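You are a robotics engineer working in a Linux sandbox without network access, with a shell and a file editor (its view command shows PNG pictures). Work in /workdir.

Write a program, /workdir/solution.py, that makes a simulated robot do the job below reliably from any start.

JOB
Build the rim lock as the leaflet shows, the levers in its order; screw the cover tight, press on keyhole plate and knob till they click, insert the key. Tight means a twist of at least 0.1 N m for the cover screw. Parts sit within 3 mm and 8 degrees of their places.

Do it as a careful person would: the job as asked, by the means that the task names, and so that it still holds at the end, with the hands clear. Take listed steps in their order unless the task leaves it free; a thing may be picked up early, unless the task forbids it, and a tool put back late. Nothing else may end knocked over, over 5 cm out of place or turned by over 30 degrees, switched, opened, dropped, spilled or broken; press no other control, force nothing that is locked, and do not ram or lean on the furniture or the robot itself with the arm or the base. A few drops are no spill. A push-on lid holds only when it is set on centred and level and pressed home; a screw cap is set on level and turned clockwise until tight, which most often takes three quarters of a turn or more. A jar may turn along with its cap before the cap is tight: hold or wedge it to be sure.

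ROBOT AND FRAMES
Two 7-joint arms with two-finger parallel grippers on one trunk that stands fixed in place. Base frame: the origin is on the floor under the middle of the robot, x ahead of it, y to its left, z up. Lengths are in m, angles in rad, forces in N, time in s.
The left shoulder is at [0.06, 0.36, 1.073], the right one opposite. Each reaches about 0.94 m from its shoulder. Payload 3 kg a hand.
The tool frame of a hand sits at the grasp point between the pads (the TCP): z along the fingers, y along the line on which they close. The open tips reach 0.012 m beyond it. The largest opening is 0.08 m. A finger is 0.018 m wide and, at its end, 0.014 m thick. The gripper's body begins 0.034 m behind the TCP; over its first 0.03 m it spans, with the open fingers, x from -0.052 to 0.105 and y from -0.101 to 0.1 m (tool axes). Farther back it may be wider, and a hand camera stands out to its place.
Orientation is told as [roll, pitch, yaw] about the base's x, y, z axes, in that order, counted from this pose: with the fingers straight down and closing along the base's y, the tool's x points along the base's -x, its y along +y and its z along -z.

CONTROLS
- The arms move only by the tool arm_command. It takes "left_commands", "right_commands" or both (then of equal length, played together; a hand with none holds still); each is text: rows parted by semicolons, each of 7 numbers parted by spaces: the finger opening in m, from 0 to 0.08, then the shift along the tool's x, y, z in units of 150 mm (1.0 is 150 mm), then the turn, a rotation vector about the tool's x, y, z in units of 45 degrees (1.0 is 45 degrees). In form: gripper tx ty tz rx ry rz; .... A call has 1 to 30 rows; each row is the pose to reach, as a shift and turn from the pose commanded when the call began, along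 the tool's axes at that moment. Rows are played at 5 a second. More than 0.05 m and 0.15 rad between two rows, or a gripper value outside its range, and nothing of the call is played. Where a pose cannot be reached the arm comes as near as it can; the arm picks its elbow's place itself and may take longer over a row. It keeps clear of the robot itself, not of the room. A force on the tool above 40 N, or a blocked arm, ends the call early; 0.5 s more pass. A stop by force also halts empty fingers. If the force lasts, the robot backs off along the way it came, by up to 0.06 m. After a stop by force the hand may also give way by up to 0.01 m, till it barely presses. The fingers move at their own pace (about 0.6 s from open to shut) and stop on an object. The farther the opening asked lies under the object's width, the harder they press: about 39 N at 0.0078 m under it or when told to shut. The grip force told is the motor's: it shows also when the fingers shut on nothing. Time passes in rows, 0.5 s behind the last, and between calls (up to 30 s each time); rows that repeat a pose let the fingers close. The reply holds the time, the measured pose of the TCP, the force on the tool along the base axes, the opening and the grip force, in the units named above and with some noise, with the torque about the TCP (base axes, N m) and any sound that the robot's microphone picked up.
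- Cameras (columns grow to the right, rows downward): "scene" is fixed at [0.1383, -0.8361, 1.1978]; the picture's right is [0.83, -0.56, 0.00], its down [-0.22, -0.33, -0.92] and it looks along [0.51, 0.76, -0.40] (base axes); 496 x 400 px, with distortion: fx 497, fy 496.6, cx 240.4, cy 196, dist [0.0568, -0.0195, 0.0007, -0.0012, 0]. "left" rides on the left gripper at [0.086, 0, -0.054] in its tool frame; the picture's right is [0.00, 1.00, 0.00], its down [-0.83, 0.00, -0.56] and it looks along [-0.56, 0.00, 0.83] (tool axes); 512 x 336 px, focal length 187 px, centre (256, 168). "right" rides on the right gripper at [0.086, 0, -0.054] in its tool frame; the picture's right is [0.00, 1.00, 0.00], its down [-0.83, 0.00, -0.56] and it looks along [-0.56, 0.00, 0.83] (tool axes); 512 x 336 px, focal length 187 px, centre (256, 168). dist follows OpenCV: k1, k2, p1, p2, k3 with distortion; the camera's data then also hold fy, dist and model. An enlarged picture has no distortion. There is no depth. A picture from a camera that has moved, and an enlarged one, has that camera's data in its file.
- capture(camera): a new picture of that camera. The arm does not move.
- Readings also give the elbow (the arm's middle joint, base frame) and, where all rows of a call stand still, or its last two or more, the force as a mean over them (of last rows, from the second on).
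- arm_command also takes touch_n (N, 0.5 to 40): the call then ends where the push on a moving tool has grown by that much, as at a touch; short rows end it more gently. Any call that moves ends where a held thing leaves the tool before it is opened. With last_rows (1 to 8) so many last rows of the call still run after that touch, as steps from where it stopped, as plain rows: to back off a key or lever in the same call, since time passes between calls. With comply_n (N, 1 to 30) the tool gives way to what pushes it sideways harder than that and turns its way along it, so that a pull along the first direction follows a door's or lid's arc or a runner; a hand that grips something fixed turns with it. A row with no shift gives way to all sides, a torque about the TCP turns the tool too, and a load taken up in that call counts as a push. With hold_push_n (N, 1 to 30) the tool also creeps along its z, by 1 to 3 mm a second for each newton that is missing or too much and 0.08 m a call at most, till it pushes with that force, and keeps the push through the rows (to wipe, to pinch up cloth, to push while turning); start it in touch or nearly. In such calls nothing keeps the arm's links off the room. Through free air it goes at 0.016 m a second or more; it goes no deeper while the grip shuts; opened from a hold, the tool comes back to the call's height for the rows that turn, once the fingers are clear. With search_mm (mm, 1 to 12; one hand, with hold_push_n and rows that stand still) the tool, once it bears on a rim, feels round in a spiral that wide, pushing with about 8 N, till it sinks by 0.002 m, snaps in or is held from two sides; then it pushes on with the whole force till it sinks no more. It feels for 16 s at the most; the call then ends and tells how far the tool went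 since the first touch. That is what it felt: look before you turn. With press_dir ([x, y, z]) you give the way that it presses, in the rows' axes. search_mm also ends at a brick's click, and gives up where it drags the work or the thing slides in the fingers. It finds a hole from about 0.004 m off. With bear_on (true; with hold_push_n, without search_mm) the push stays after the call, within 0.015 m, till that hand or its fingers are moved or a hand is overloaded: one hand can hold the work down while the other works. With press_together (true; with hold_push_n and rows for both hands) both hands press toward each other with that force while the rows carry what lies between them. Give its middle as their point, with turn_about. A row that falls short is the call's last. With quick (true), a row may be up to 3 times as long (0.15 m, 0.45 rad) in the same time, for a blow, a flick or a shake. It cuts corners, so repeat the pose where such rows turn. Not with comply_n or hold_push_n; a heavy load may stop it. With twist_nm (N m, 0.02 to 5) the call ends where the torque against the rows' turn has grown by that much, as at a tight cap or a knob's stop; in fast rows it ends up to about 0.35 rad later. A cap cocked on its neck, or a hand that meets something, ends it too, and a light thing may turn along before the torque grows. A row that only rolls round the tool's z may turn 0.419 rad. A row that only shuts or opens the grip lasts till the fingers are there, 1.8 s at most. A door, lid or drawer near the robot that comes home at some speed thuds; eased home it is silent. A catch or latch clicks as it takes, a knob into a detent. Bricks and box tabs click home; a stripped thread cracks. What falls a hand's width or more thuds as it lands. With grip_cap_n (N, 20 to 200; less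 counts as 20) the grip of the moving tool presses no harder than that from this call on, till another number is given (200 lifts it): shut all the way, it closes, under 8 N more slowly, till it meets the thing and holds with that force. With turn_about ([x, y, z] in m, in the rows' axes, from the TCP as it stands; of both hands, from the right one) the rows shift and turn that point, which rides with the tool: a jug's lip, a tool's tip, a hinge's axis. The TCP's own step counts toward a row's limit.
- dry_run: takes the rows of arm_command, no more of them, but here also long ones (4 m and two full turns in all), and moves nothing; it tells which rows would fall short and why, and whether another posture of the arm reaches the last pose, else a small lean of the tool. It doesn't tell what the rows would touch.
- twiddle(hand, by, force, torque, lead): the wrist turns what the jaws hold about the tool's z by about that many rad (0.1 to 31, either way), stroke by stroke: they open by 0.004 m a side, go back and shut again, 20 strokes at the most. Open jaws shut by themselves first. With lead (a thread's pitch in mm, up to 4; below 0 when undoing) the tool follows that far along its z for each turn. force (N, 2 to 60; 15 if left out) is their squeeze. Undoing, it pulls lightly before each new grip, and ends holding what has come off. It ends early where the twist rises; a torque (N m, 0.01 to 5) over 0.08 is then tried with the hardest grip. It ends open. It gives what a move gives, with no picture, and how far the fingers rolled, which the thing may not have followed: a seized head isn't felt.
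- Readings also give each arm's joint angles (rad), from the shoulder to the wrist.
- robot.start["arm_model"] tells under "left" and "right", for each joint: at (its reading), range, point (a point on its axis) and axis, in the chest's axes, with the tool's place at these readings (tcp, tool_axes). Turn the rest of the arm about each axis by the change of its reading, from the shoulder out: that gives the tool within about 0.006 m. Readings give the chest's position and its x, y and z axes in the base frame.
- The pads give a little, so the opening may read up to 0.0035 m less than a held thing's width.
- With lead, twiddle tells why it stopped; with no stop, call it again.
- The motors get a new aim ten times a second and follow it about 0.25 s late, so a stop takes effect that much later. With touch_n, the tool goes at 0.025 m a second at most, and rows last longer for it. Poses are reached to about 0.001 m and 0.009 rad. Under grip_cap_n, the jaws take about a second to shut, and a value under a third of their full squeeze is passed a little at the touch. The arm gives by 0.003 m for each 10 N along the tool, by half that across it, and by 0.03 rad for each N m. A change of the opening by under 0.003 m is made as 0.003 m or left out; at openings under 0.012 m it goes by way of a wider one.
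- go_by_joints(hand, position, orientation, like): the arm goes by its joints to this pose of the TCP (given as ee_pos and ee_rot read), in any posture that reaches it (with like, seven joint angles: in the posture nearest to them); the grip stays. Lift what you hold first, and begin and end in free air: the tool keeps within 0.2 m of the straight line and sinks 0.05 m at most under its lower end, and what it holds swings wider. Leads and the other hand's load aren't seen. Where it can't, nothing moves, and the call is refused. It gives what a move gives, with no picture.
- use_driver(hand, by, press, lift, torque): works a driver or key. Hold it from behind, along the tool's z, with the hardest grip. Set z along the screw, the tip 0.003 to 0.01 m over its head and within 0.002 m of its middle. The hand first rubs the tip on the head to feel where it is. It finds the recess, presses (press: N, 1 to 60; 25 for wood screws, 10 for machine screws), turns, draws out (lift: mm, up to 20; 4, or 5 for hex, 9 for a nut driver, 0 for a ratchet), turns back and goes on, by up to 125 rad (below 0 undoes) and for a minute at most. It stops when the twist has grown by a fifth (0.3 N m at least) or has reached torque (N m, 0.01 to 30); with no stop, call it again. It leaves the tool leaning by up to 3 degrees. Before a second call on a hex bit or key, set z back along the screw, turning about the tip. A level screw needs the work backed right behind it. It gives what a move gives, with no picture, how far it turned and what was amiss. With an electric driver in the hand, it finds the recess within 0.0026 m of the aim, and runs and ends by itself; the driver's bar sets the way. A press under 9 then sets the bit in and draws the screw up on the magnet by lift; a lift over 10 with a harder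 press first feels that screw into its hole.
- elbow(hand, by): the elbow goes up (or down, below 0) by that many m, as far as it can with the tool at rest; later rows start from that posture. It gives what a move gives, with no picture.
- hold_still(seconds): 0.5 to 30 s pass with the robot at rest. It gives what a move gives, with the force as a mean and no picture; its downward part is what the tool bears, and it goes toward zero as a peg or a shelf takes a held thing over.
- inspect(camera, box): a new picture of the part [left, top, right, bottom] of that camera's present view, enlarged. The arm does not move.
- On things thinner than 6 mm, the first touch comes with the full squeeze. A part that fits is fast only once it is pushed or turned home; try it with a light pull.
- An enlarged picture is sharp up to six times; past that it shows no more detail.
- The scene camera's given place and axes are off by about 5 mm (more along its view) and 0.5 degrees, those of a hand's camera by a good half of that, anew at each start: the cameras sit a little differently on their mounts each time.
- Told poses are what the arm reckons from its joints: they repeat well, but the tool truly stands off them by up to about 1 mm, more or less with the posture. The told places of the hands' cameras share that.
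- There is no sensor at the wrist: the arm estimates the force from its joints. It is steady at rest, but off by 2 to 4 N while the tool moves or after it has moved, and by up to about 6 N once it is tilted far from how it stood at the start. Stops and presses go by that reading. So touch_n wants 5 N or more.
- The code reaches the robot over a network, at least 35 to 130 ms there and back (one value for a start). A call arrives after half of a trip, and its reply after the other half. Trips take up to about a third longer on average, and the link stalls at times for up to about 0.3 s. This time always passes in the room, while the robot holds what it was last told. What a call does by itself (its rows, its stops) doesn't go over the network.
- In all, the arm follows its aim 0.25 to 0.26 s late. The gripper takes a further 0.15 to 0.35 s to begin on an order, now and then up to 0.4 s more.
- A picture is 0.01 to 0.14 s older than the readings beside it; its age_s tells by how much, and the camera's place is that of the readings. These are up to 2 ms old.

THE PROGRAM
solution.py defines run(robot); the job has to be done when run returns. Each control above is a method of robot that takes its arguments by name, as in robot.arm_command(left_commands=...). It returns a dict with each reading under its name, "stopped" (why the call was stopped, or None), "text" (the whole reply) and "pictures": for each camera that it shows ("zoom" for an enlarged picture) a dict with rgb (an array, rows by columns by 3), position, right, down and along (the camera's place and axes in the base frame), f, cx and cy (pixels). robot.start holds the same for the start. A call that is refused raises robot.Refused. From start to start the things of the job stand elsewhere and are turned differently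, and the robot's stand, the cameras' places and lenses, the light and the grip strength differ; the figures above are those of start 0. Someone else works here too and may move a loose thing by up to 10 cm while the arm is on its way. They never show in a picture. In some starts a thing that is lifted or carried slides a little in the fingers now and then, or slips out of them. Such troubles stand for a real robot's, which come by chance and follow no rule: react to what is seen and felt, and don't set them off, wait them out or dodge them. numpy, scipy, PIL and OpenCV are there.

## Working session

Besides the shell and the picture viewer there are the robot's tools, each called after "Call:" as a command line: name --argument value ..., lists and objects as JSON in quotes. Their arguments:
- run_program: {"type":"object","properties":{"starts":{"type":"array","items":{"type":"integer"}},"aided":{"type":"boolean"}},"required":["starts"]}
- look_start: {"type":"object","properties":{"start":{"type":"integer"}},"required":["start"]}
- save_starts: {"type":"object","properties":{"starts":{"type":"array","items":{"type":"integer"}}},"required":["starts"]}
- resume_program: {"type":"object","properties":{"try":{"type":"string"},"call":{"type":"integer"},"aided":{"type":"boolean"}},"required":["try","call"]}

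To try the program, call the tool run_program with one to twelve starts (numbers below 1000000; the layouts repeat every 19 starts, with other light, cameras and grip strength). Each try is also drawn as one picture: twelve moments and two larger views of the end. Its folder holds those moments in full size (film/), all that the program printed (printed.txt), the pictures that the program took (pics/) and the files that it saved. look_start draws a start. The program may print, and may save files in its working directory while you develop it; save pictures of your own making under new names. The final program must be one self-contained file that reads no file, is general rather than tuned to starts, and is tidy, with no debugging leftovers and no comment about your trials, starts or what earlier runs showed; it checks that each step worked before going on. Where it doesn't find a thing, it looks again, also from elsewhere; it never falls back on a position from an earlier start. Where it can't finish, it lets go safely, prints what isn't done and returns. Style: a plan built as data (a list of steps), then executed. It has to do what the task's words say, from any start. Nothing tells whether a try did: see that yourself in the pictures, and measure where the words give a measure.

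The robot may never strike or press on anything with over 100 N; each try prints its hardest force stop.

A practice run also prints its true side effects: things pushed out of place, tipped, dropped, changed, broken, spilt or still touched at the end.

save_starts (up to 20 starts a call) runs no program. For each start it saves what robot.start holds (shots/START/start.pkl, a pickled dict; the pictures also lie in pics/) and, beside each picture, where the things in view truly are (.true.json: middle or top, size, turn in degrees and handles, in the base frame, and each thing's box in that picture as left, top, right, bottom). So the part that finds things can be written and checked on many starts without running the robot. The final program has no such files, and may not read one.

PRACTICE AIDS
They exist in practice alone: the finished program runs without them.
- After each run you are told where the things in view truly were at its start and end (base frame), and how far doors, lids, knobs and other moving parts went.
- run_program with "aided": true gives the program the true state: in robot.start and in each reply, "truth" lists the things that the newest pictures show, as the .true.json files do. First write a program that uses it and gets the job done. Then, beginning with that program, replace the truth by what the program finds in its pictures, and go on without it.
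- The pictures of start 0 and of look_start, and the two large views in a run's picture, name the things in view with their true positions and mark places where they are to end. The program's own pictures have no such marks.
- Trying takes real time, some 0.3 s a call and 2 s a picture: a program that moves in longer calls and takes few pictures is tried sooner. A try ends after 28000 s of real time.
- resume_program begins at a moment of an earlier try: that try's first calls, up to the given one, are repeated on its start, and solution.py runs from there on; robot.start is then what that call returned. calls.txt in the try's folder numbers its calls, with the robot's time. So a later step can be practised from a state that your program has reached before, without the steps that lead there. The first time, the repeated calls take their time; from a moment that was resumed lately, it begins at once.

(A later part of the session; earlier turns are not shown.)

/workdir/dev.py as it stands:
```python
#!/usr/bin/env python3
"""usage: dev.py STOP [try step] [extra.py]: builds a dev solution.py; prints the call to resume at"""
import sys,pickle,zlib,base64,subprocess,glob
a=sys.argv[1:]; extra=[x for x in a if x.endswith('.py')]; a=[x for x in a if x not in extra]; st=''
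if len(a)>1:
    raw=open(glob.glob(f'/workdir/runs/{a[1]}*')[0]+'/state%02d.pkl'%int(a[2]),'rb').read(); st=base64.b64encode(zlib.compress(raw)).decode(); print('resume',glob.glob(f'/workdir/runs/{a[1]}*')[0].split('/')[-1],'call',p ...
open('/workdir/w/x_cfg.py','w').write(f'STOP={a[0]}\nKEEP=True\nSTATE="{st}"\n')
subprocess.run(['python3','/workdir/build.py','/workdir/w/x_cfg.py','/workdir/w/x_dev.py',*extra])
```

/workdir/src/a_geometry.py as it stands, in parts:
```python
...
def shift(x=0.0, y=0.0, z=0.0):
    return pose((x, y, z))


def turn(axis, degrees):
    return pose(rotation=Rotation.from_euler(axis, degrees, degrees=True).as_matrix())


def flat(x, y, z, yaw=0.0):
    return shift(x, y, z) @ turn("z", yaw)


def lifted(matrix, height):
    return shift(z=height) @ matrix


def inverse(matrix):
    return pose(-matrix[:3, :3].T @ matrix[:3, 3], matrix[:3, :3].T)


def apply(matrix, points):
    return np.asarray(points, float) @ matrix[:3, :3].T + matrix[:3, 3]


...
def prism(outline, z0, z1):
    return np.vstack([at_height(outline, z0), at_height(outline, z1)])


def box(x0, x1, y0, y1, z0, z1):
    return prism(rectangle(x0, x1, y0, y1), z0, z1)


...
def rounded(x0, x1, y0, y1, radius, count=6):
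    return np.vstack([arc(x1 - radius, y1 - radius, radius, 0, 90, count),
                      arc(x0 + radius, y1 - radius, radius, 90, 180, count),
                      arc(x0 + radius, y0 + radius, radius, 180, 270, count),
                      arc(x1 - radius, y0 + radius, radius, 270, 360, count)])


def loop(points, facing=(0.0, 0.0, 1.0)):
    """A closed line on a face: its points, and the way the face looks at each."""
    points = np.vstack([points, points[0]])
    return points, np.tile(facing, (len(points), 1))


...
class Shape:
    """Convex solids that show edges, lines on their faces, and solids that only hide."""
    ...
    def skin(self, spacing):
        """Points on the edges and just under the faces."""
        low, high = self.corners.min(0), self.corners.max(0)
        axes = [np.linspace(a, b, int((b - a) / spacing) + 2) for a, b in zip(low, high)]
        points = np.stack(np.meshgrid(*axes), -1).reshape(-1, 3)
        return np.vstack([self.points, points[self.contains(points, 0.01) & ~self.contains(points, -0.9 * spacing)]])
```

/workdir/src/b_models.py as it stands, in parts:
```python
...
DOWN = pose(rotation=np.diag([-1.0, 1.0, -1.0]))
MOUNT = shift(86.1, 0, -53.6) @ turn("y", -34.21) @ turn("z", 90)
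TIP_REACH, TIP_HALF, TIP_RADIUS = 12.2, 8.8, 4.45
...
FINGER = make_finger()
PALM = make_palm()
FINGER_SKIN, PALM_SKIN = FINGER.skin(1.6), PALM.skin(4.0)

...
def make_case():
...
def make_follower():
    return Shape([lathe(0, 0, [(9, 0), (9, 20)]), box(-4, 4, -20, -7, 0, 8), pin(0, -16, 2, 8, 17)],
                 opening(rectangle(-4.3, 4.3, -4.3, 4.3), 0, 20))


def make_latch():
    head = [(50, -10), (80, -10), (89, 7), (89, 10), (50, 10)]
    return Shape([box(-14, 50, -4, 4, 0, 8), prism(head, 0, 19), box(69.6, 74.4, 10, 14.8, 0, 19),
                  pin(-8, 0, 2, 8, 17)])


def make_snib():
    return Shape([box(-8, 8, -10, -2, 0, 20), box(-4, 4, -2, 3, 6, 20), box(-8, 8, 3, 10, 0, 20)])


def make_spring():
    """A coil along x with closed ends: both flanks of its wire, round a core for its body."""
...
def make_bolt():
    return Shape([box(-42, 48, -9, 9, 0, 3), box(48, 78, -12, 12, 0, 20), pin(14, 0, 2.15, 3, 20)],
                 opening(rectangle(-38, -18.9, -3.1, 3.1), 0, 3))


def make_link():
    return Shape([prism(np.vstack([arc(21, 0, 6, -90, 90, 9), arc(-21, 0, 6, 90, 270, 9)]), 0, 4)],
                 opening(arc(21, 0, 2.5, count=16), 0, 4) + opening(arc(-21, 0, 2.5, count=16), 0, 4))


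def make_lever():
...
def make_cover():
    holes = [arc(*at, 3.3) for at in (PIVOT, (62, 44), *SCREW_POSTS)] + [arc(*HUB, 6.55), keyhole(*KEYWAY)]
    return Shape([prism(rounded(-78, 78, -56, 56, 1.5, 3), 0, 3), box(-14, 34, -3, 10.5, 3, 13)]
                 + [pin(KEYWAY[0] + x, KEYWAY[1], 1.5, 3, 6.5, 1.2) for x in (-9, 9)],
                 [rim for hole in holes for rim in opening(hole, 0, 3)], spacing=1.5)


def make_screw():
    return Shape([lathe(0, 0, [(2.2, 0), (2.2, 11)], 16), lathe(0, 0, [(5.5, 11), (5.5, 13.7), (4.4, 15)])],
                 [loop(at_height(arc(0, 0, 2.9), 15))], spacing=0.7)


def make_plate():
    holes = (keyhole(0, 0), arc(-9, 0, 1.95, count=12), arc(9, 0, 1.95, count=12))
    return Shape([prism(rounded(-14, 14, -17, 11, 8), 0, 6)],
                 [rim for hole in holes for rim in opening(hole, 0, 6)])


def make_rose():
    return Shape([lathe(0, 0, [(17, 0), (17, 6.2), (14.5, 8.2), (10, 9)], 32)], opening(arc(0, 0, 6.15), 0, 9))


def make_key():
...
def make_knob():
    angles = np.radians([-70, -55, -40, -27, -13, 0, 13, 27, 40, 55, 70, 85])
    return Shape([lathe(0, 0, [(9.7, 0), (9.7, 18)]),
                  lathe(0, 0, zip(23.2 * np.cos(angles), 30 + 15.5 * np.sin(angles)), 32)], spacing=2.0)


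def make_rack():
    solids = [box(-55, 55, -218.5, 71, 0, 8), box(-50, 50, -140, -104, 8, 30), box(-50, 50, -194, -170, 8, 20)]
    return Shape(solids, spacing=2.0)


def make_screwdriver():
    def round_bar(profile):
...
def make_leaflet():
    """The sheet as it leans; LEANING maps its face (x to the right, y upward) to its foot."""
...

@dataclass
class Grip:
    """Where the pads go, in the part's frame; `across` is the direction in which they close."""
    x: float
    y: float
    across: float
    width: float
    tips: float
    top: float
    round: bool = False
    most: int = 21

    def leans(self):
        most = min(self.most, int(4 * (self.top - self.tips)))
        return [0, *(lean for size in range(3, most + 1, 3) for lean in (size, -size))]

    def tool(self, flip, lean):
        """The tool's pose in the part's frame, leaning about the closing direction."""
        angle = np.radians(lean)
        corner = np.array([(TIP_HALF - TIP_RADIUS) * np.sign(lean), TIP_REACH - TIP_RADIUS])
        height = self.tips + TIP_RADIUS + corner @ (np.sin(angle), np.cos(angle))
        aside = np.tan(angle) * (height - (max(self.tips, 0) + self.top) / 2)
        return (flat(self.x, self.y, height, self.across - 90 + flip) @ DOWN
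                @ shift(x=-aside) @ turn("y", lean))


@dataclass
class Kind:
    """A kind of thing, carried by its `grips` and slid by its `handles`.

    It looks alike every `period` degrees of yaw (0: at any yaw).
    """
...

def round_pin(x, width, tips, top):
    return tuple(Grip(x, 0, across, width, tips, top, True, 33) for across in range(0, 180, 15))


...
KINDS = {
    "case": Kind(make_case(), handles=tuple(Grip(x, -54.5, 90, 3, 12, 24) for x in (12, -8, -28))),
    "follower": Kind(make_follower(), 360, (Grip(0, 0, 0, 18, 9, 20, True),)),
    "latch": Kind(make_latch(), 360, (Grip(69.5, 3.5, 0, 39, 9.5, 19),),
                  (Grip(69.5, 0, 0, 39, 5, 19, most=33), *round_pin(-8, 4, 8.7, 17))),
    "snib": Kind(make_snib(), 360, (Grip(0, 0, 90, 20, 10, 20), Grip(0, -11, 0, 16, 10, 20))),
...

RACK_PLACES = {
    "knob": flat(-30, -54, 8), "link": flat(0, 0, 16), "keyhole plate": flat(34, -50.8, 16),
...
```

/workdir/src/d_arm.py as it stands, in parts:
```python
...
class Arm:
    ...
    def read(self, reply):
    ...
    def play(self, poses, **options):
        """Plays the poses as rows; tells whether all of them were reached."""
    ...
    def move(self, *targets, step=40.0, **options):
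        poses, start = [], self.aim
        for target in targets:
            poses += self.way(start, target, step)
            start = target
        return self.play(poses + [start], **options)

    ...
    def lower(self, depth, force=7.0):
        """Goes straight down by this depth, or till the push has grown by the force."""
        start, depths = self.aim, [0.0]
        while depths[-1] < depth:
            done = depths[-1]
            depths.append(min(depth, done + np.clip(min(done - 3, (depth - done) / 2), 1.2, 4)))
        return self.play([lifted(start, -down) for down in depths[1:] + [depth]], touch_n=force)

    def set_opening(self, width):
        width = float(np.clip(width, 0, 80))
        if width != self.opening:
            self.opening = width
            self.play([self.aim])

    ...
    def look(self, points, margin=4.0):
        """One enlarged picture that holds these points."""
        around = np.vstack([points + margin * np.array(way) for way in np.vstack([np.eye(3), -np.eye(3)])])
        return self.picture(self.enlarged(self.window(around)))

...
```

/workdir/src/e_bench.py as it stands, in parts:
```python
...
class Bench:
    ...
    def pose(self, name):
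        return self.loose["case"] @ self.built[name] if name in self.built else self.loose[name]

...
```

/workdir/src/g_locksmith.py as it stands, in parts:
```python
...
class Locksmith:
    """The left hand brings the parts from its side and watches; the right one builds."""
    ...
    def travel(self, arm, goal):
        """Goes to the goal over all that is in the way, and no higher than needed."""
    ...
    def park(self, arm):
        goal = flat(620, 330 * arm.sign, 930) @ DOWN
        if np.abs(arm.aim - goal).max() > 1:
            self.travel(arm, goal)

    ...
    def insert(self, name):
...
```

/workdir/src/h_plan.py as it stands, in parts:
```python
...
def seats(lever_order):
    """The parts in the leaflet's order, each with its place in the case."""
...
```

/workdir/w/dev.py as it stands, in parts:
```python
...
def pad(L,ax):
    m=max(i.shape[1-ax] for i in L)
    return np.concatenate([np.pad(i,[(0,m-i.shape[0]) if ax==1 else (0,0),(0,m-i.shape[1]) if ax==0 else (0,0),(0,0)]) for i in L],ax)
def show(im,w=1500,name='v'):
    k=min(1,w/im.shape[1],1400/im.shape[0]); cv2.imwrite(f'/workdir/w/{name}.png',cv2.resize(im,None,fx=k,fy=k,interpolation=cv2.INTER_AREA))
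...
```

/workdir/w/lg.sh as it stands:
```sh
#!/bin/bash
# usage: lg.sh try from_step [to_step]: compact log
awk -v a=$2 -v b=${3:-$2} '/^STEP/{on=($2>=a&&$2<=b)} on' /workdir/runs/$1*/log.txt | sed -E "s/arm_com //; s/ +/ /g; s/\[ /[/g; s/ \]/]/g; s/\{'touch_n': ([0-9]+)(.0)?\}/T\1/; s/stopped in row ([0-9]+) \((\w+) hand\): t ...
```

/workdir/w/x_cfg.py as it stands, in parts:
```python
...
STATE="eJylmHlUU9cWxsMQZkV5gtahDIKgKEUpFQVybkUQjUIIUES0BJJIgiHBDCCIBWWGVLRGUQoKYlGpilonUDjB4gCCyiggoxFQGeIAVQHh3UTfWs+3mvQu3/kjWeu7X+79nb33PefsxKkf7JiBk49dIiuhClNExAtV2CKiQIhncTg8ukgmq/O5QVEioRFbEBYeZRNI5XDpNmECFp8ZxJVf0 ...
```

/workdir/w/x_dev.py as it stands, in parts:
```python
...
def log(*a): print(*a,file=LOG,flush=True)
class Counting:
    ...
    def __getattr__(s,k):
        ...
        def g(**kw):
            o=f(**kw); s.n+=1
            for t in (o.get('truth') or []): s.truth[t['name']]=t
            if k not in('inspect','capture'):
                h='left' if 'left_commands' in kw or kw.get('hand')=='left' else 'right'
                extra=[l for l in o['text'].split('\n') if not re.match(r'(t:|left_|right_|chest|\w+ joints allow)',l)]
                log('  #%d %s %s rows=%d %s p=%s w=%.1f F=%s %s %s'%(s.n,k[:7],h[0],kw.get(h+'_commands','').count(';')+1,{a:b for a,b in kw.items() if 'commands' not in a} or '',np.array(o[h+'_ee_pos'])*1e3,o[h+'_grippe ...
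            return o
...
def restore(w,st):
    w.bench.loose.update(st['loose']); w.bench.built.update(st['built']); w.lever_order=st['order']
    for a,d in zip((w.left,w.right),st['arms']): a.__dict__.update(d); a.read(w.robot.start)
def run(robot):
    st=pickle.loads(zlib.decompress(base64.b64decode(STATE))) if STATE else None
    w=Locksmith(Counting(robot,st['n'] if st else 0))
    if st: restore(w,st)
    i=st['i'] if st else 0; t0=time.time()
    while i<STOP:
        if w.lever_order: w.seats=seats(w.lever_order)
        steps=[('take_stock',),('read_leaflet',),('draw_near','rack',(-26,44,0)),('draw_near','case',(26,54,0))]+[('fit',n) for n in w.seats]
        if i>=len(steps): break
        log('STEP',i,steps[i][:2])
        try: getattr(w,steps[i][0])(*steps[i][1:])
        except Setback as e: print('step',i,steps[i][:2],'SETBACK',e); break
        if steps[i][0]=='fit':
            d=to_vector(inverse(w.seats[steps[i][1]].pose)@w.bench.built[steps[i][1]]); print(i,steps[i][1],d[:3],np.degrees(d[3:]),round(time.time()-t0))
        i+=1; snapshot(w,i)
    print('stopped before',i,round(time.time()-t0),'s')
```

```bash
cd /workdir && w/lg.sh 015 5 7 | grep -v "view_lock case" | sed -n '14,200p'
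```

```text
 #130 r r19 p=[690.3 52.5 791.6] w=19.2 F=[-0.3 -0.2 -1.4] 
 #131 r r1 p=[690.3 52.4 791.6] w=51.4 F=[-0.3 0. -1.4] 
 fit2 check latch p=[624.38 68.98 740.37] yaw -14.5 tilt 0.1 share 0.87 n 275 d0=[-0.16 -0.97 0.55] [0.06 0.14 0.26]
 #133 r r3 p=[691. 54.2 775.3] w=51.4 F=[1. -0.3 0.5] 
 #134 r r10 T7 p=[691.3 54.2 762.] w=51.4 F=[-1.1 0.3 0.5] 
 #135 r r1 p=[691.3 54.2 762.1] w=38.5 F=[-1.5 -0.2 1.6] 
 #136 r r14 p=[790.1 -145.9 794.1] w=38.5 F=[0.7 -0.2 -1.6] 
 #137 l r18 p=[609.8 103.9 850.5] w=46.5 F=[-0.3 -1.2 1.1] 
 #138 l r1 p=[609.8 103.9 850.5] w=79.4 F=[-0.2 -1.2 1.2] 
 fit5 line_up latch p=[762.78 -81.68 772.63] yaw -69.4 tilt 0.4 share 0.72 n 361 d0=[0.56 0.08 0.36] [0.05 0.1 0.02]
 #143 r r3 p=[790.5 -145. 791.1] w=38.5 F=[0.5 0. -0.4] 
 #144 r r3 p=[790.6 -145.1 791.4] w=38.5 F=[0. -0.3 -1.4] 
 #145 r r3 p=[790.8 -145.4 791.] w=38.5 F=[0.5 0. -1.7] 
 #146 r r3 p=[791.4 -144.7 790.8] w=38.5 F=[0.6 0.5 -1.] 
 #147 r r13 T7 p=[791.6 -145.1 768.] w=38.5 F=[-0.1 0.4 0.5] 
 #148 r r1 p=[791.6 -145.1 768.] w=41.6 F=[0. 0.2 0.5] 
 #149 r r5 p=[791.3 -145. 797.4] w=41.6 F=[0.3 0.6 -0.5] 
 fit7 in_lock latch p=[764.21 -81.23 746.42] yaw -69.1 tilt 0.3 share 0.94 n 236 d0=[-0.04 0.14 0.12] [0.32 0.01 0.19]
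 #152 hold_st r r1 {'seconds': 0.5} p=[791.3 -145. 797.3] w=41.6 F=[0.3 0.5 -0.4] 
STEP 6 ('fit', 'snib')
 #153 l r17 p=[619.7 331. 929.3] w=79.4 F=[0.4 -1.2 0.2] 
 #154 r r15 p=[827.4 -314.8 800.8] w=41.6 F=[0.1 0.1 2.2] 
 #155 r r1 p=[827.4 -314.8 800.8] w=31.5 F=[0. 0. 2.2] 
 fit8 check snib p=[829.02 -312.77 748.06] yaw -91.8 tilt 0.1 share 0.76 n 156 d0=[-0.11 0.3 -0.1] [0.07 0. 0.06]
 #157 r r3 p=[827.8 -313.5 784.5] w=31.5 F=[1. 0.6 0.] 
 #158 r r10 T7 p=[827.6 -313.7 770.5] w=31.5 F=[1. 0.2 3.4] 
 #159 r r1 p=[827.6 -313.7 770.5] w=19.2 F=[0.7 0.1 3.4] 
 #160 r r11 p=[801.6 -94.3 795.3] w=19.2 F=[-0.9 0. 0.8] 
 #161 l r18 p=[649.3 91.2 849.5] w=79.4 F=[-1.4 -1.6 1.1] 
 fit11 line_up snib p=[802.45 -93.03 772.46] yaw -69.4 tilt 0.1 share 0.63 n 236 d0=[-0.85 0.72 -0.09] [0.09 -0.01 0.14]
 #166 r r3 p=[801.7 -94.4 792.2] w=19.2 F=[0.3 1.7 0.3] 
 #167 r r3 p=[802. -94.4 792.4] w=19.2 F=[-0.7 -0.4 -0.4] 
 #168 r r3 p=[802. -94.6 791.6] w=19.2 F=[0.1 0.1 0.9] 
 #169 r r3 p=[802.8 -93.7 792.2] w=19.2 F=[-0.1 0.3 0.5] 
 #170 r r3 p=[802.3 -94.2 792.4] w=19.2 F=[-0.6 0.1 0.] 
 #171 r r3 p=[802.4 -94.5 792.1] w=19.2 F=[-0.1 -0.7 0.] 
 #172 r r13 T7 p=[803.1 -94.5 784.2] w=19.2 F=[0.4 0.1 0.9] TOUCH@7
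 #173 r r3 p=[802.5 -94.2 794.8] w=19.2 F=[0.6 -0.7 -0.6] 
 fit14 line_up snib p=[802.73 -92.66 772.79] yaw -69.1 tilt 0.5 share 0.65 n 254 d0=[0.07 -0.01 0.08] [-0.12 0.14 0.18]
 #178 r r3 p=[802.9 -94.7 791.5] w=19.2 F=[-0.4 1.2 0.7] 
 #179 r r3 p=[803. -94.2 791.4] w=19.2 F=[0.1 -0.3 0.2] 
 #180 r r13 T7 p=[802.9 -93.8 768.4] w=19.2 F=[0.1 0.3 1.3] 
 #181 r r1 p=[802.9 -93.6 767.6] w=22.0 F=[0.5 0.6 1.4] 
 #182 r r5 p=[803.1 -94. 797.8] w=22.0 F=[-0.6 -1.2 -0.2] 
 fit16 in_lock snib p=[803.6 -92.35 746.39] yaw -69.8 tilt 0.2 share 0.65 n 108 d0=[-0.01 -0.19 -0.04] [-0.16 -0.05 -0.47]
 #185 hold_st r r1 {'seconds': 0.5} p=[803.1 -94. 797.7] w=22.0 F=[-0.6 -1.2 -0.2] 
STEP 7 ('fit', 'spring')
 #186 l r17 p=[619.6 331.1 929.6] w=79.4 F=[0.5 -1.7 -0.4] 
 #187 r r10 p=[829.9 -258.3 798.8] w=22.0 F=[0.2 -0.2 0.1] 
 #188 r r1 p=[829.9 -258.2 798.7] w=30.1 F=[0.2 -0.2 0.] 
 fit17 check spring p=[830.53 -258.25 755.09] yaw -91.9 tilt 0.1 share 0.76 n 142 d0=[-0.15 0.22 -0.06] [-0. -0.04 -0.04]
 #190 r r3 p=[830.3 -258.5 782.4] w=15.0 F=[-0.4 -0.3 -0.1] 
 #191 r r10 T7 p=[830.7 -258.6 772.2] w=15.0 F=[0.5 0.4 1.1] TOUCH@10
 #192 r r2 p=[830.7 -258.9 799.1] w=15.0 F=[0.1 -0.3 0.2] 
```

```bash
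cd /workdir && cat > w/x_t1.py <<'E'
def run(robot):
    st=pickle.loads(zlib.decompress(base64.b64decode(STATE))); w=Locksmith(Counting(robot,st['n'])); restore(w,st); w.seats=seats(w.lever_order); a=w.right; b=w.bench
    w.park(w.left); a.set_opening(15)
    for lean in (0,15,30,-15):
        T=flat(640,40,765,90)@DOWN@turn('y',lean); w.travel(a,T); a.play([lifted(T,-.6*k) for k in range(1,30)],touch_n=6); print('table',lean,round(a.pose[2,3]-740,2),a.force); a.move(T)
    S=b.pose('spring')
    for lean,dx in ((0,0),(15,0),(15,2),(15,4),(15,-2)):
        T=S@flat(0,0,22,180)@DOWN@shift(x=dx)@turn('y',lean); w.travel(a,lifted(T,25)); a.set_opening(12); a.move(T)
        a.play([lifted(T,-.6*k) for k in range(1,30)],touch_n=6); print('cradle',lean,dx,(inverse(S)@a.pose)[:3,3],a.force)
        if dx==0: 
            p=a.look(apply(S,KINDS['spring'].shape.corners),8); cv2.imwrite(f'cr{lean}.jpg',p.rgb[:,:,::-1])
        if lean==0:
            a.move(lifted(a.aim,1.2)); a.set_opening(0); print('w',a.width); a.move(lifted(a.aim,12),step=4); print('w',a.width)
            p=a.look(apply(lifted(S,6),KINDS['spring'].shape.corners),10); cv2.imwrite(f'up{lean}.jpg',p.rgb[:,:,::-1]); a.lower(12); a.set_opening(12)
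        a.move(lifted(T,25))
E
python3 dev.py 11 015 7 w/x_t1.py
```

```text
1603 lines
resume 015_start0 call 185
```

Call:
resume_program --try "015_start0" --call 185

```text
start 0: the program ran to its end; ended at 348 s after 48 calls; force stops 0; side effects: none; picture: runs/016_start0/film.png
truly, at the start (base frame, m): rim lock case middle [0.783, -0.074, 0.758], turned -69.0 degrees; dead bolt middle [0.858, 0.135, 0.75], turned -96.0 degrees; red lever middle [0.678, 0.149, 0.757], turned -101.0 degrees; yellow lever middle [0.755, 0.239, 0.757], turned -101.0 degrees; green lever middle [0.621, 0.16, 0.757], turned -101.0 degrees; blue lever middle [0.698, 0.251, 0.757], turned -101.0 degrees; white lever middle [0.735, 0.137, 0.757], turned -101.0 degrees; bevelled latch middle [0.845, 0.304, 0.749], turned -95.0 degrees; brass follower middle [0.657, 0.389, 0.75], turned -71.0 degrees; latch spring middle [0.83, -0.258, 0.759], turned -92.0 degrees; copper link middle [0.785, -0.282, 0.758], turned -92.0 degrees; snib slide middle [0.828, -0.314, 0.758], turned -92.0 degrees; black lock cover middle [0.698, -0.454, 0.746], turned -82.0 degrees; square spindle middle [0.664, -0.242, 0.773], turned -92.0 degrees; brass rose middle [0.646, 0.261, 0.752], turned -101.0 degrees; long door key middle [0.664, -0.315, 0.786], turned -92.0 degrees
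truly, at the end (base frame, m): rim lock case middle [0.743, -0.089, 0.758], turned -69.0 degrees; dead bolt middle [0.858, 0.135, 0.75], turned -96.0 degrees; red lever middle [0.678, 0.149, 0.757], turned -101.0 degrees; yellow lever middle [0.755, 0.239, 0.757], turned -101.0 degrees; green lever middle [0.621, 0.16, 0.757], turned -101.0 degrees; blue lever middle [0.698, 0.251, 0.757], turned -101.0 degrees; white lever middle [0.735, 0.137, 0.757], turned -101.0 degrees; bevelled latch middle [0.777, -0.118, 0.766], turned -65.0 degrees; brass follower middle [0.756, -0.031, 0.756], turned -69.0 degrees; latch spring middle [0.83, -0.258, 0.759], turned -92.0 degrees; copper link middle [0.785, -0.282, 0.758], turned -92.0 degrees; snib slide middle [0.828, -0.314, 0.758], turned -92.0 degrees; black lock cover middle [0.698, -0.454, 0.746], turned -82.0 degrees; square spindle middle [0.664, -0.243, 0.773], turned -92.0 degrees; brass rose middle [0.646, 0.261, 0.752], turned -101.0 degrees; long door key middle [0.664, -0.315, 0.786], turned -92.0 degrees
table 0 19.5 [0.3 0.7 0.4]
table 15 18.9 [-0.1  0.5  1.5]
table 30 19.5 [0.6 0.6 0.9]
table -15 20.3 [ 0.4 -0.6  2.5]
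cradle 0 0 [ 0.46 -0.24 17.34] [-2.2  0.5  5.1]
w 0.0
w 0.0
cradle 15 0 [-0.16  0.2  15.84] [0.7 1.  2.7]
cradle 15 2 [ 1.35  0.22 16.32] [-0.4 -0.2  0.8]
cradle 15 4 [ 4.56  0.12 16.92] [-0.9  1.   1.7]
cradle 15 -2 [-1.24 -0.17 15.62] [-0.1  2.   1.4]
```

```bash
cd /workdir && python3 - <<'E'
import sys; sys.path.insert(0,'w')
from dev import *
r='runs/016_start0/'
show(pad([pad([cv2.imread(r+n+'.jpg') for n in('cr0','up0','cr15')],1),pad([cv2.imread('runs/015_start0/fit%03d.jpg'%n) for n in (11,16)],1)],0),1540)
E
```

```text
(no output)
```

View /workdir/w/v.png

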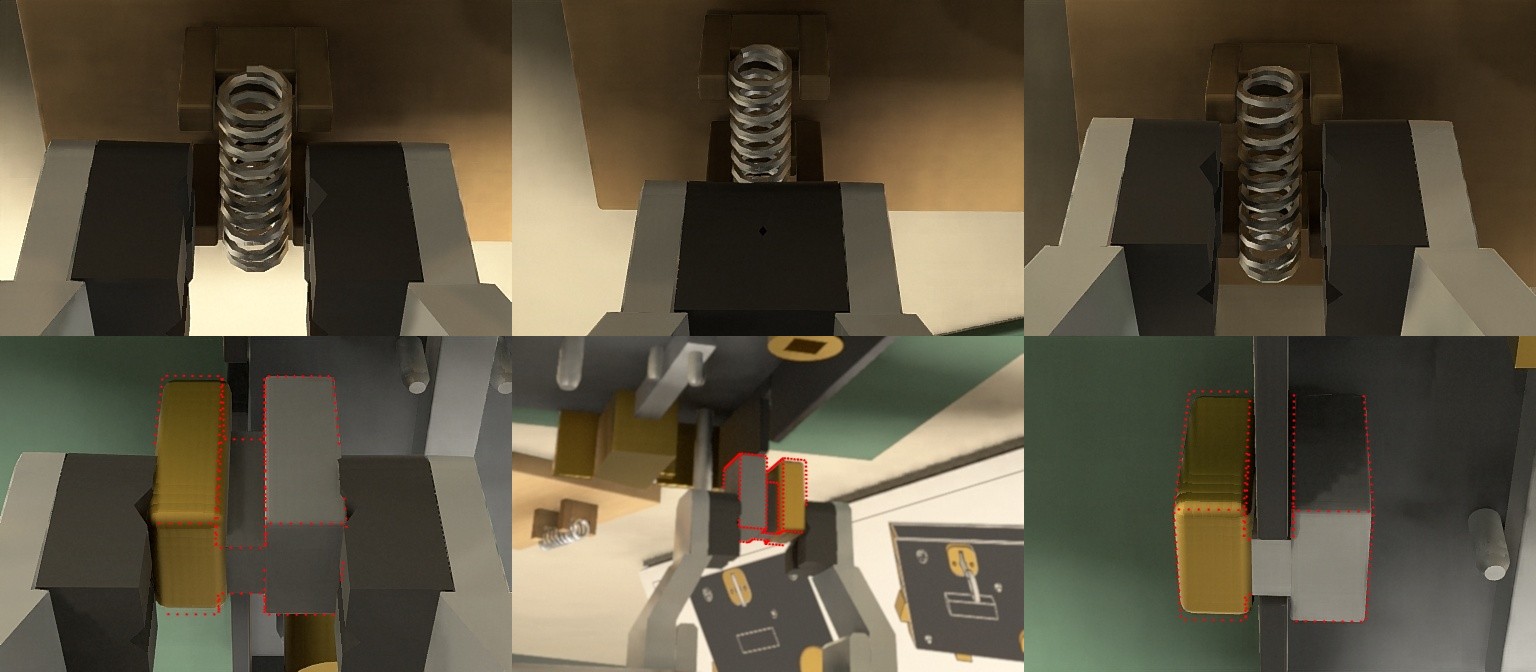

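```bash
cd /workdir
sed -i 's/a.__dict__.update(d); a.read(w.robot.start)/a.__dict__.update(d); a.read(w.robot.start); np.abs(a.aim-a.pose).max()>2 and print("REPLAY OFF",(a.aim-a.pose)[:3,3])/' w/x_dev.py
python3 dev.py 11 013 5 w/x_t1.py
```

```text
1603 lines
resume 013_start0 call 117
```

Call:
resume_program --try "013_start0" --call 117

```text
start 0: the program ran to its end; ended at 226 s after 43 calls; force stops 0; side effects: none; picture: runs/017_start0/film.png
truly, at the start (base frame, m): rim lock case middle [0.783, -0.074, 0.758], turned -69.0 degrees; dead bolt middle [0.858, 0.135, 0.75], turned -96.0 degrees; red lever middle [0.678, 0.149, 0.757], turned -101.0 degrees; yellow lever middle [0.755, 0.239, 0.757], turned -101.0 degrees; green lever middle [0.621, 0.16, 0.757], turned -101.0 degrees; blue lever middle [0.698, 0.251, 0.757], turned -101.0 degrees; white lever middle [0.735, 0.137, 0.757], turned -101.0 degrees; bevelled latch middle [0.845, 0.304, 0.749], turned -95.0 degrees; brass follower middle [0.657, 0.389, 0.75], turned -71.0 degrees; latch spring middle [0.83, -0.258, 0.759], turned -92.0 degrees; copper link middle [0.785, -0.282, 0.758], turned -92.0 degrees; snib slide middle [0.828, -0.314, 0.758], turned -92.0 degrees; black lock cover middle [0.698, -0.454, 0.746], turned -82.0 degrees; square spindle middle [0.664, -0.242, 0.773], turned -92.0 degrees; brass rose middle [0.646, 0.261, 0.752], turned -101.0 degrees; long door key middle [0.664, -0.315, 0.786], turned -92.0 degrees
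truly, at the end (base frame, m): rim lock case middle [0.743, -0.089, 0.758], turned -69.0 degrees; dead bolt middle [0.858, 0.135, 0.75], turned -96.0 degrees; red lever middle [0.678, 0.149, 0.757], turned -101.0 degrees; yellow lever middle [0.755, 0.239, 0.757], turned -101.0 degrees; green lever middle [0.621, 0.16, 0.757], turned -101.0 degrees; blue lever middle [0.698, 0.251, 0.757], turned -101.0 degrees; white lever middle [0.735, 0.137, 0.757], turned -101.0 degrees; bevelled latch middle [0.845, 0.304, 0.749], turned -95.0 degrees; brass follower middle [0.756, -0.031, 0.756], turned -69.0 degrees; latch spring middle [0.83, -0.257, 0.759], turned -92.0 degrees; copper link middle [0.785, -0.282, 0.758], turned -92.0 degrees; snib slide middle [0.828, -0.313, 0.758], turned -92.0 degrees; black lock cover middle [0.698, -0.454, 0.746], turned -82.0 degrees; square spindle middle [0.664, -0.242, 0.773], turned -92.0 degrees; brass rose middle [0.646, 0.261, 0.752], turned -101.0 degrees; long door key middle [0.664, -0.315, 0.786], turned -92.0 degrees
table 0 19.07 [ 1.6  0.1 -1. ]
table 15 17.77 [-0.2  1.2  2.2]
table 30 18.17 [1.4 2.5 2.3]
table -15 20.07 [0.5 0.5 1.5]
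cradle 0 0 [ 0.27 -0.18 17.22] [1.1 0.3 0.7]
w 0.0
w 0.0
cradle 15 0 [-0.58 -0.55 15.71] [-0.8  1.9  1.6]
cradle 15 2 [ 1.93  0.13 16.05] [0.8 1.  1.6]
cradle 15 4 [ 4.32  0.2  16.75] [0.5 1.6 1.6]
cradle 15 -2 [-2.77 -0.22 15.05] [-1.1  0.4  1.3]
```

```bash
cd /workdir && grep -m8 -A1 touch_n runs/017_start0/log.txt | cut -c1-420; grep -m3 "stopped" runs/015_start0/log.txt | cut -c1-500; diff <(head -185 runs/015_start0/calls.txt) <(head -185 runs/016_start0/calls.txt) | head -8
```

```text
  #121 arm_com r rows=20 {'touch_n': 6} p=[639.4  38.5 759. ] w=15.4 F=[ 1.6  0.1 -1. ] stopped in row 15 (right hand): the force on the tool changed by as much as was asked; the commanded pose now lies on the row's line, as far along as the tool got stopped in row 15 (right hand): the force on the tool changed by as much as was asked; the commanded pose now lies on the row's line, as far along as the tool got
  #122 arm_com r rows=2  p=[640.   39.6 764.8] w=15.4 F=[ 0.7 -0.6  0.4]  
--
  #124 arm_com r rows=20 {'touch_n': 6} p=[640.6  40.  757.7] w=15.4 F=[-0.2  1.2  2.2] stopped in row 20 (right hand): the force on the tool changed by as much as was asked; the commanded pose now lies on the row's line, as far along as the tool got stopped in row 20 (right hand): the force on the tool changed by as much as was asked; the commanded pose now lies on the row's line, as far along as the tool got
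  #125 arm_com r rows=2  p=[639.6  39.5 764.6] w=15.4 F=[0.  1.7 2.2]  
--
  #127 arm_com r rows=20 {'touch_n': 6} p=[639.7  40.3 758.1] w=15.4 F=[1.4 2.5 2.3] stopped in row 19 (right hand): the force on the tool changed by as much as was asked; the commanded pose now lies on the row's line, as far along as the tool got stopped in row 19 (right hand): the force on the tool changed by as much as was asked; the commanded pose now lies on the row's line, as far along as the tool got
  #128 arm_com r rows=2  p=[640.1  38.9 764.9] w=15.4 F=[-0.6  1.2  0.5]  
--
  #130 arm_com r rows=20 {'touch_n': 6} p=[640.6  38.9 760. ] w=15.4 F=[0.5 0.5 1.5] stopped in row 14 (right hand): the force on the tool changed by as much as was asked; the commanded pose now lies on the row's line, as far along as the tool got stopped in row 14 (right hand): the force on the tool changed by as much as was asked; the commanded pose now lies on the row's line, as far along as the tool got
  #131 arm_com r rows=2  p=[639.8  39.  764.3] w=15.4 F=[ 0.5  0.1 -0.6]  
--
  #135 arm_com r rows=20 {'touch_n': 6} p=[ 830.3 -258.5  772.3] w=12.3 F=[1.1 0.3 0.7] stopped in row 13 (right hand): the force on the tool changed by as much as was asked; the commanded pose now lies on the row's line, as far along as the tool got stopped in row 13 (right hand): the force on the tool changed by as much as was asked; the commanded pose now lies on the row's line, as far along as the tool got
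  #137 arm_com r rows=2  p=[ 829.5 -258.1  773.3] w=12.3 F=[1.3 1.5 0.6]  
--
  #141 arm_com r rows=10 {'touch_n': 7.0} p=[ 829.9 -258.6  775.1] w=0.0 F=[0.5 1.  2.6]  
  #142 arm_com r rows=1  p=[ 829.6 -258.6  772.8] w=11.9 F=[ 1.2 -0.1 -0.4]  
--
  #146 arm_com r rows=20 {'touch_n': 6} p=[ 829.4 -257.4  770.9] w=11.9 F=[-0.8  1.9  1.6] stopped in row 16 (right hand): the force on the tool changed by as much as was asked; the commanded pose now lies on the row's line, as far along as the tool got stopped in row 16 (right hand): the force on the tool changed by as much as was asked; the commanded pose now lies on the row's line, as far along as the tool got
  #148 arm_com r rows=2  p=[ 830.4 -258.5  801.5] w=11.9 F=[0.3 0.5 1.5]  
--
  #151 arm_com r rows=20 {'touch_n': 6} p=[ 830.3 -260.1  771.3] w=11.9 F=[0.8 1.  1.6] stopped in row 15 (right hand): the force on the tool changed by as much as was asked; the commanded pose now lies on the row's line, as far along as the tool got stopped in row 15 (right hand): the force on the tool changed by as much as was asked; the commanded pose now lies on the row's line, as far along as the tool got
  #152 arm_com r rows=2  p=[ 830.5 -260.6  802.7] w=11.9 F=[0.5 0.1 0.7]  
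  #172 arm_com r rows=13 {'touch_n': 7.0} p=[803.1 -94.5 784.2] w=19.2 F=[0.4 0.1 0.9] stopped in row 7 (right hand): the force on the tool changed by as much as was asked; the commanded pose now lies on the row's line, as far along as the tool got stopped in row 7 (right hand): the force on the tool changed by as much as was asked; the commanded pose now lies on the row's line, as far along as the tool got
  #191 arm_com r rows=10 {'touch_n': 7.0} p=[ 830.7 -258.6  772.2] w=15.0 F=[0.5 0.4 1.1] stopped in row 10 (right hand): the force on the tool changed by as much as was asked; the commanded pose now lies on the row's line, as far along as the tool got stopped in row 10 (right hand): the force on the tool changed by as much as was asked; the commanded pose now lies on the row's line, as far along as the tool got
147,171c147,171
< 147 201.1 s arm_command
< 148 202.5 s arm_command
< 149 204.1 s arm_command
< 150 204.1 s inspect
< 151 204.2 s inspect
< 152 205.9 s hold_still
< 153 210.0 s arm_command
```

```bash
cd /workdir
python3 - <<'E'
p='src/b_models.py'; s=open(p).read()
old=s[s.index("@dataclass\nclass Grip"):s.index("@dataclass\nclass Kind")]
s=s.replace(old,'''@dataclass
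class Grip:
    """Where the pads go, in the part's frame.

    They close along the direction `across` (degrees), reach down to the height `tips` and are
    centred on (x, y) at the height `level`. The hand may lean by `least` to `most` degrees.
    """
    x: float
    y: float
    across: float
    width: float
    tips: float
    level: float
    most: int = 21
    least: int = 0
    round: bool = False

    def leans(self):
        return [lean for lean in range(-self.most, self.most + 1, 3) if abs(lean) >= self.least]

    def tool(self, flip, lean):
        """The tool's pose in the part's frame; it leans about the closing direction, camera up."""
        angle, depth = np.radians(max(abs(lean), 1e-6)), self.level - self.tips
        chord = min(2 * TIP_HALF / np.cos(angle), 2 * depth / np.sin(2 * angle))
        side = 1 if lean >= 0 else -1
        corner = side * (chord / 2 - depth * np.tan(angle))
        return (flat(self.x, self.y, self.tips, self.across - 90 + flip) @ DOWN
                @ shift(x=-corner) @ turn("y", lean) @ shift(side * TIP_HALF, 0, -TIP_REACH))


''')
s=s.replace("FINGER_SKIN, PALM_SKIN = FINGER.skin(1.6), PALM.skin(4.0)","FINGER_SKIN = Shape([box(-TIP_HALF, TIP_HALF, 0, 14.45, -5.8, TIP_REACH), FINGER.volumes[-1]]).skin(1.6)\nPALM_SKIN = PALM.skin(4.0)")
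s=s.replace('''def loop(''','''def loop(''')
s=s.replace('''    return Shape([box(-8, 8, -10, -2, 0, 20), box(-4, 4, -2, 3, 6, 20), box(-8, 8, 3, 10, 0, 20)])''','''    return Shape([box(-8, 8, -10, -2, 0, 20), box(-4, 4, -2, 3, 6, 20), soft_box(-8, 8, 3, 10, 0, 20, 2)])''')
s=s.replace('''    return Shape(solids, spacing=2.0)


def make_screwdriver''','''    cradle = [box(x - 28, x - 24, y + 42.4, y + 45.6, 8, 20) for x in (-10, 10) for y in (-6.1, 6.1)]
    return Shape(solids, blanks=cradle, spacing=2.0)


def make_screwdriver''')
old=s[s.index("def round_pin"):s.index("RACK_PLACES = {")]
s=s.replace(old,'''def round_pin(x, width, tips, level):
    return tuple(Grip(x, 0, across, width, tips, level, 33, round=True) for across in range(0, 180, 15))


LEVER_COLOURS = ("red", "yellow", "green", "blue", "white")
LEVER = Kind(make_lever(), 360, (Grip(20, 0, 90, 26, 0.6, 3, 6),))
SCREW = Kind(make_screw(), 0, (Grip(0, 0, 0, 11, 11.4, 14, 9, round=True),))
KINDS = {
    "case": Kind(make_case(), handles=tuple(Grip(x, -54.5, 90, 3, 12, 20) for x in (12, -8, -28))),
    "follower": Kind(make_follower(), 360, (Grip(0, 0, 0, 18, 9, 16, round=True),)),
    "latch": Kind(make_latch(), 360, (Grip(69.5, 3.5, 0, 39, 9, 16),),
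                  (Grip(69.5, 0, 0, 39, 4, 14, 33), *round_pin(-8, 4, 8.7, 16))),
    "snib": Kind(make_snib(), 360, (Grip(0, 0, 90, 20, 10, 16),)),
    "spring": Kind(make_spring(), 180, (Grip(0, 0, 90, 8, 1.5, 5.3, 18, 18),)),
    "bolt": Kind(make_bolt(), 360, (Grip(63, 0, 0, 30, 6, 15),), round_pin(14, 4.3, 4.5, 15)),
    "link": Kind(make_link(), 180, (Grip(0, 0, 90, 12, -1.5, 3, 9), Grip(0, 0, 90, 12, 0.6, 4, 9))),
    **{f"{colour} lever": LEVER for colour in LEVER_COLOURS},
    "cover": Kind(make_cover(), 360, (Grip(0, 3.75, 90, 13.5, 4, 10), Grip(10, 3.75, 0, 48, 4, 10))),
    "first screw": SCREW,
    "second screw": SCREW,
    "spindle": Kind(Shape([box(-4, 4, -4, 4, 0, 50)]), 90, (Grip(0, 0, 0, 8, 36, 43),)),
    "keyhole plate": Kind(make_plate(), 360, (Grip(0, 0, 0, 28, 1.2, 5, 12), Grip(0, -3, 90, 28, 1.2, 5, 12))),
    "rose": Kind(make_rose(), 0, (Grip(0, 0, 0, 34, 0.8, 5, 12, round=True),)),
    "key": Kind(make_key(), 360, (Grip(0, 0, 0, 4.5, 54, 63),)),
    "knob": Kind(make_knob(), 90, (Grip(0, 0, 0, 46.4, 21.3, 30, round=True),)),
    "rack": Kind(make_rack(), handles=(Grip(0, -182, 90, 24, 11, 17),)),
    "tray": Kind(Shape([box(-102, 102, -85, 85, 0, 8)], spacing=2.0), 180),
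    "mat": Kind(Shape([box(-104, 104, -81, 81, 0, 3)], spacing=2.0), 180),
    "screwdriver": Kind(make_screwdriver()),
    "leaflet": Kind(make_leaflet()),
}

''')
open(p,'w').write(s)
p='src/a_geometry.py'; s=open(p).read()
s=s.replace('''def loop(''','''def soft_box(x0, x1, y0, y1, z0, z1, radius):
    """A box with all edges rounded."""
    rings = []
    for angle in np.radians([0, 30, 60, 90]):
        inset, rise = radius * (1 - np.cos(angle)), radius * np.sin(angle)
        outline = rounded(x0 + inset, x1 - inset, y0 + inset, y1 - inset, radius - inset, 4)
        rings.append(prism(outline, z0 + radius - rise, z1 - radius + rise))
    return np.vstack(rings)


def loop(''',1)
open(p,'w').write(s)
p='src/d_arm.py'; s=open(p).read()
old=s[s.index("        start, depths = self.aim, [0.0]"):s.index("    def set_opening")]
s=s.replace(old,'''        depths = np.linspace(0, depth, int(depth / 1.8) + 2)[1:]
        return self.play([lifted(self.aim, -down) for down in (*depths, depth)], touch_n=force)

''')
open(p,'w').write(s)
p='w/x_dev.py'; s=open(p).read()
s=s.replace('''        try: getattr(w,steps[i][0])(*steps[i][1:])
        except Setback as e: print('step',i,steps[i][:2],'SETBACK',e); break
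''','''        for k in range(2):
            try: getattr(w,steps[i][0])(*steps[i][1:]); break
            except Setback as e: print('step',i,'SETBACK',e); log('SETBACK',e)
        else: break
''').replace("o['stopped'] or '',' | '.join(extra)[:300]","'',' | '.join(extra)[:300]")
open(p,'w').write(s)
E
cd w; python3 - <<'E'
from dev import *
for l in (0,18,-18,6):
    g=KINDS['spring'].grips[0]; T=g.tool(0,l); c=apply(T,[(-8.8,0,12.2),(8.8,0,12.2)]); print(l,T[:3,3],c.ravel(),'cam z',apply(T@MOUNT,(0,0,0))[2].round())
E
sed -i "s/re.search(r'(\\\\+(9|1\\\\d|\[23\]\\\\d)|-\[1-9\]\\\\d?)\/',o)/re.search(r'[+-](1\\\\d|[23]\\\\d)\/',o) and o[:3] not in('bol','lat')/" t_plan.py; python3 t_plan.py $(seq 0 18)
```

```text
0 [-0.   0.  13.7] [ 8.8  0.   1.5 -8.8  0.   1.5] cam z 67.0
18 [ 0.63  0.   15.82] [  5.23   0.     1.5  -11.51   0.     6.94] cam z 93.0
-18 [-0.63  0.   15.82] [11.51  0.    6.94 -5.23  0.    1.5 ] cam z 40.0
6 [ 0.97  0.   14.55] [ 8.45  0.    1.5  -9.05  0.    3.34] cam z 77.0
0 [case 43/44] spr +18/111 2
1 [rack 8/8] [case 33/33] spr -18/82 2
2 [rack 27/27] [case 44/44] spr +18/100 2
3 [rack 35/35] [case 42/42] spr -18/82 2
4 [rack 13/13] [case 44/44] spr -18/91 1
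5 [rack 30/30] [case 43/44] spr -18/86 2
6 [rack 3/3] [case 44/44] spr -18/79 1
7 [rack 21/21] [case 42/42] spr -18/91 ros +12/121 1
8 [case 44/44] spr -18/89 ros +12/134 1
9 [rack 20/20] [case 36/36] spr -18/88 2
10 [rack 3/3] [case 44/44] sni -15/90 spr -18/90 2
11 [rack 26/26] [case 40/40] spr +18/98 2
12 [rack 7/7] [case 35/35] spr -18/85 2
13 [rack 40/40] [case 43/44] spr -18/99 ros +12/129 1
14 [rack 6/6] [case 44/44] sni -12/92 spr -18/92 2
15 [rack 8/8] [case 36/36] spr -18/73 ros +12/148 1
16 [rack 37/37] [case 25/25] spr +18/96 1
17 [rack 30/30] [case 20/20] spr -18/89 2
18 [rack 33/33] [case 44/44] spr -18/87 2
```

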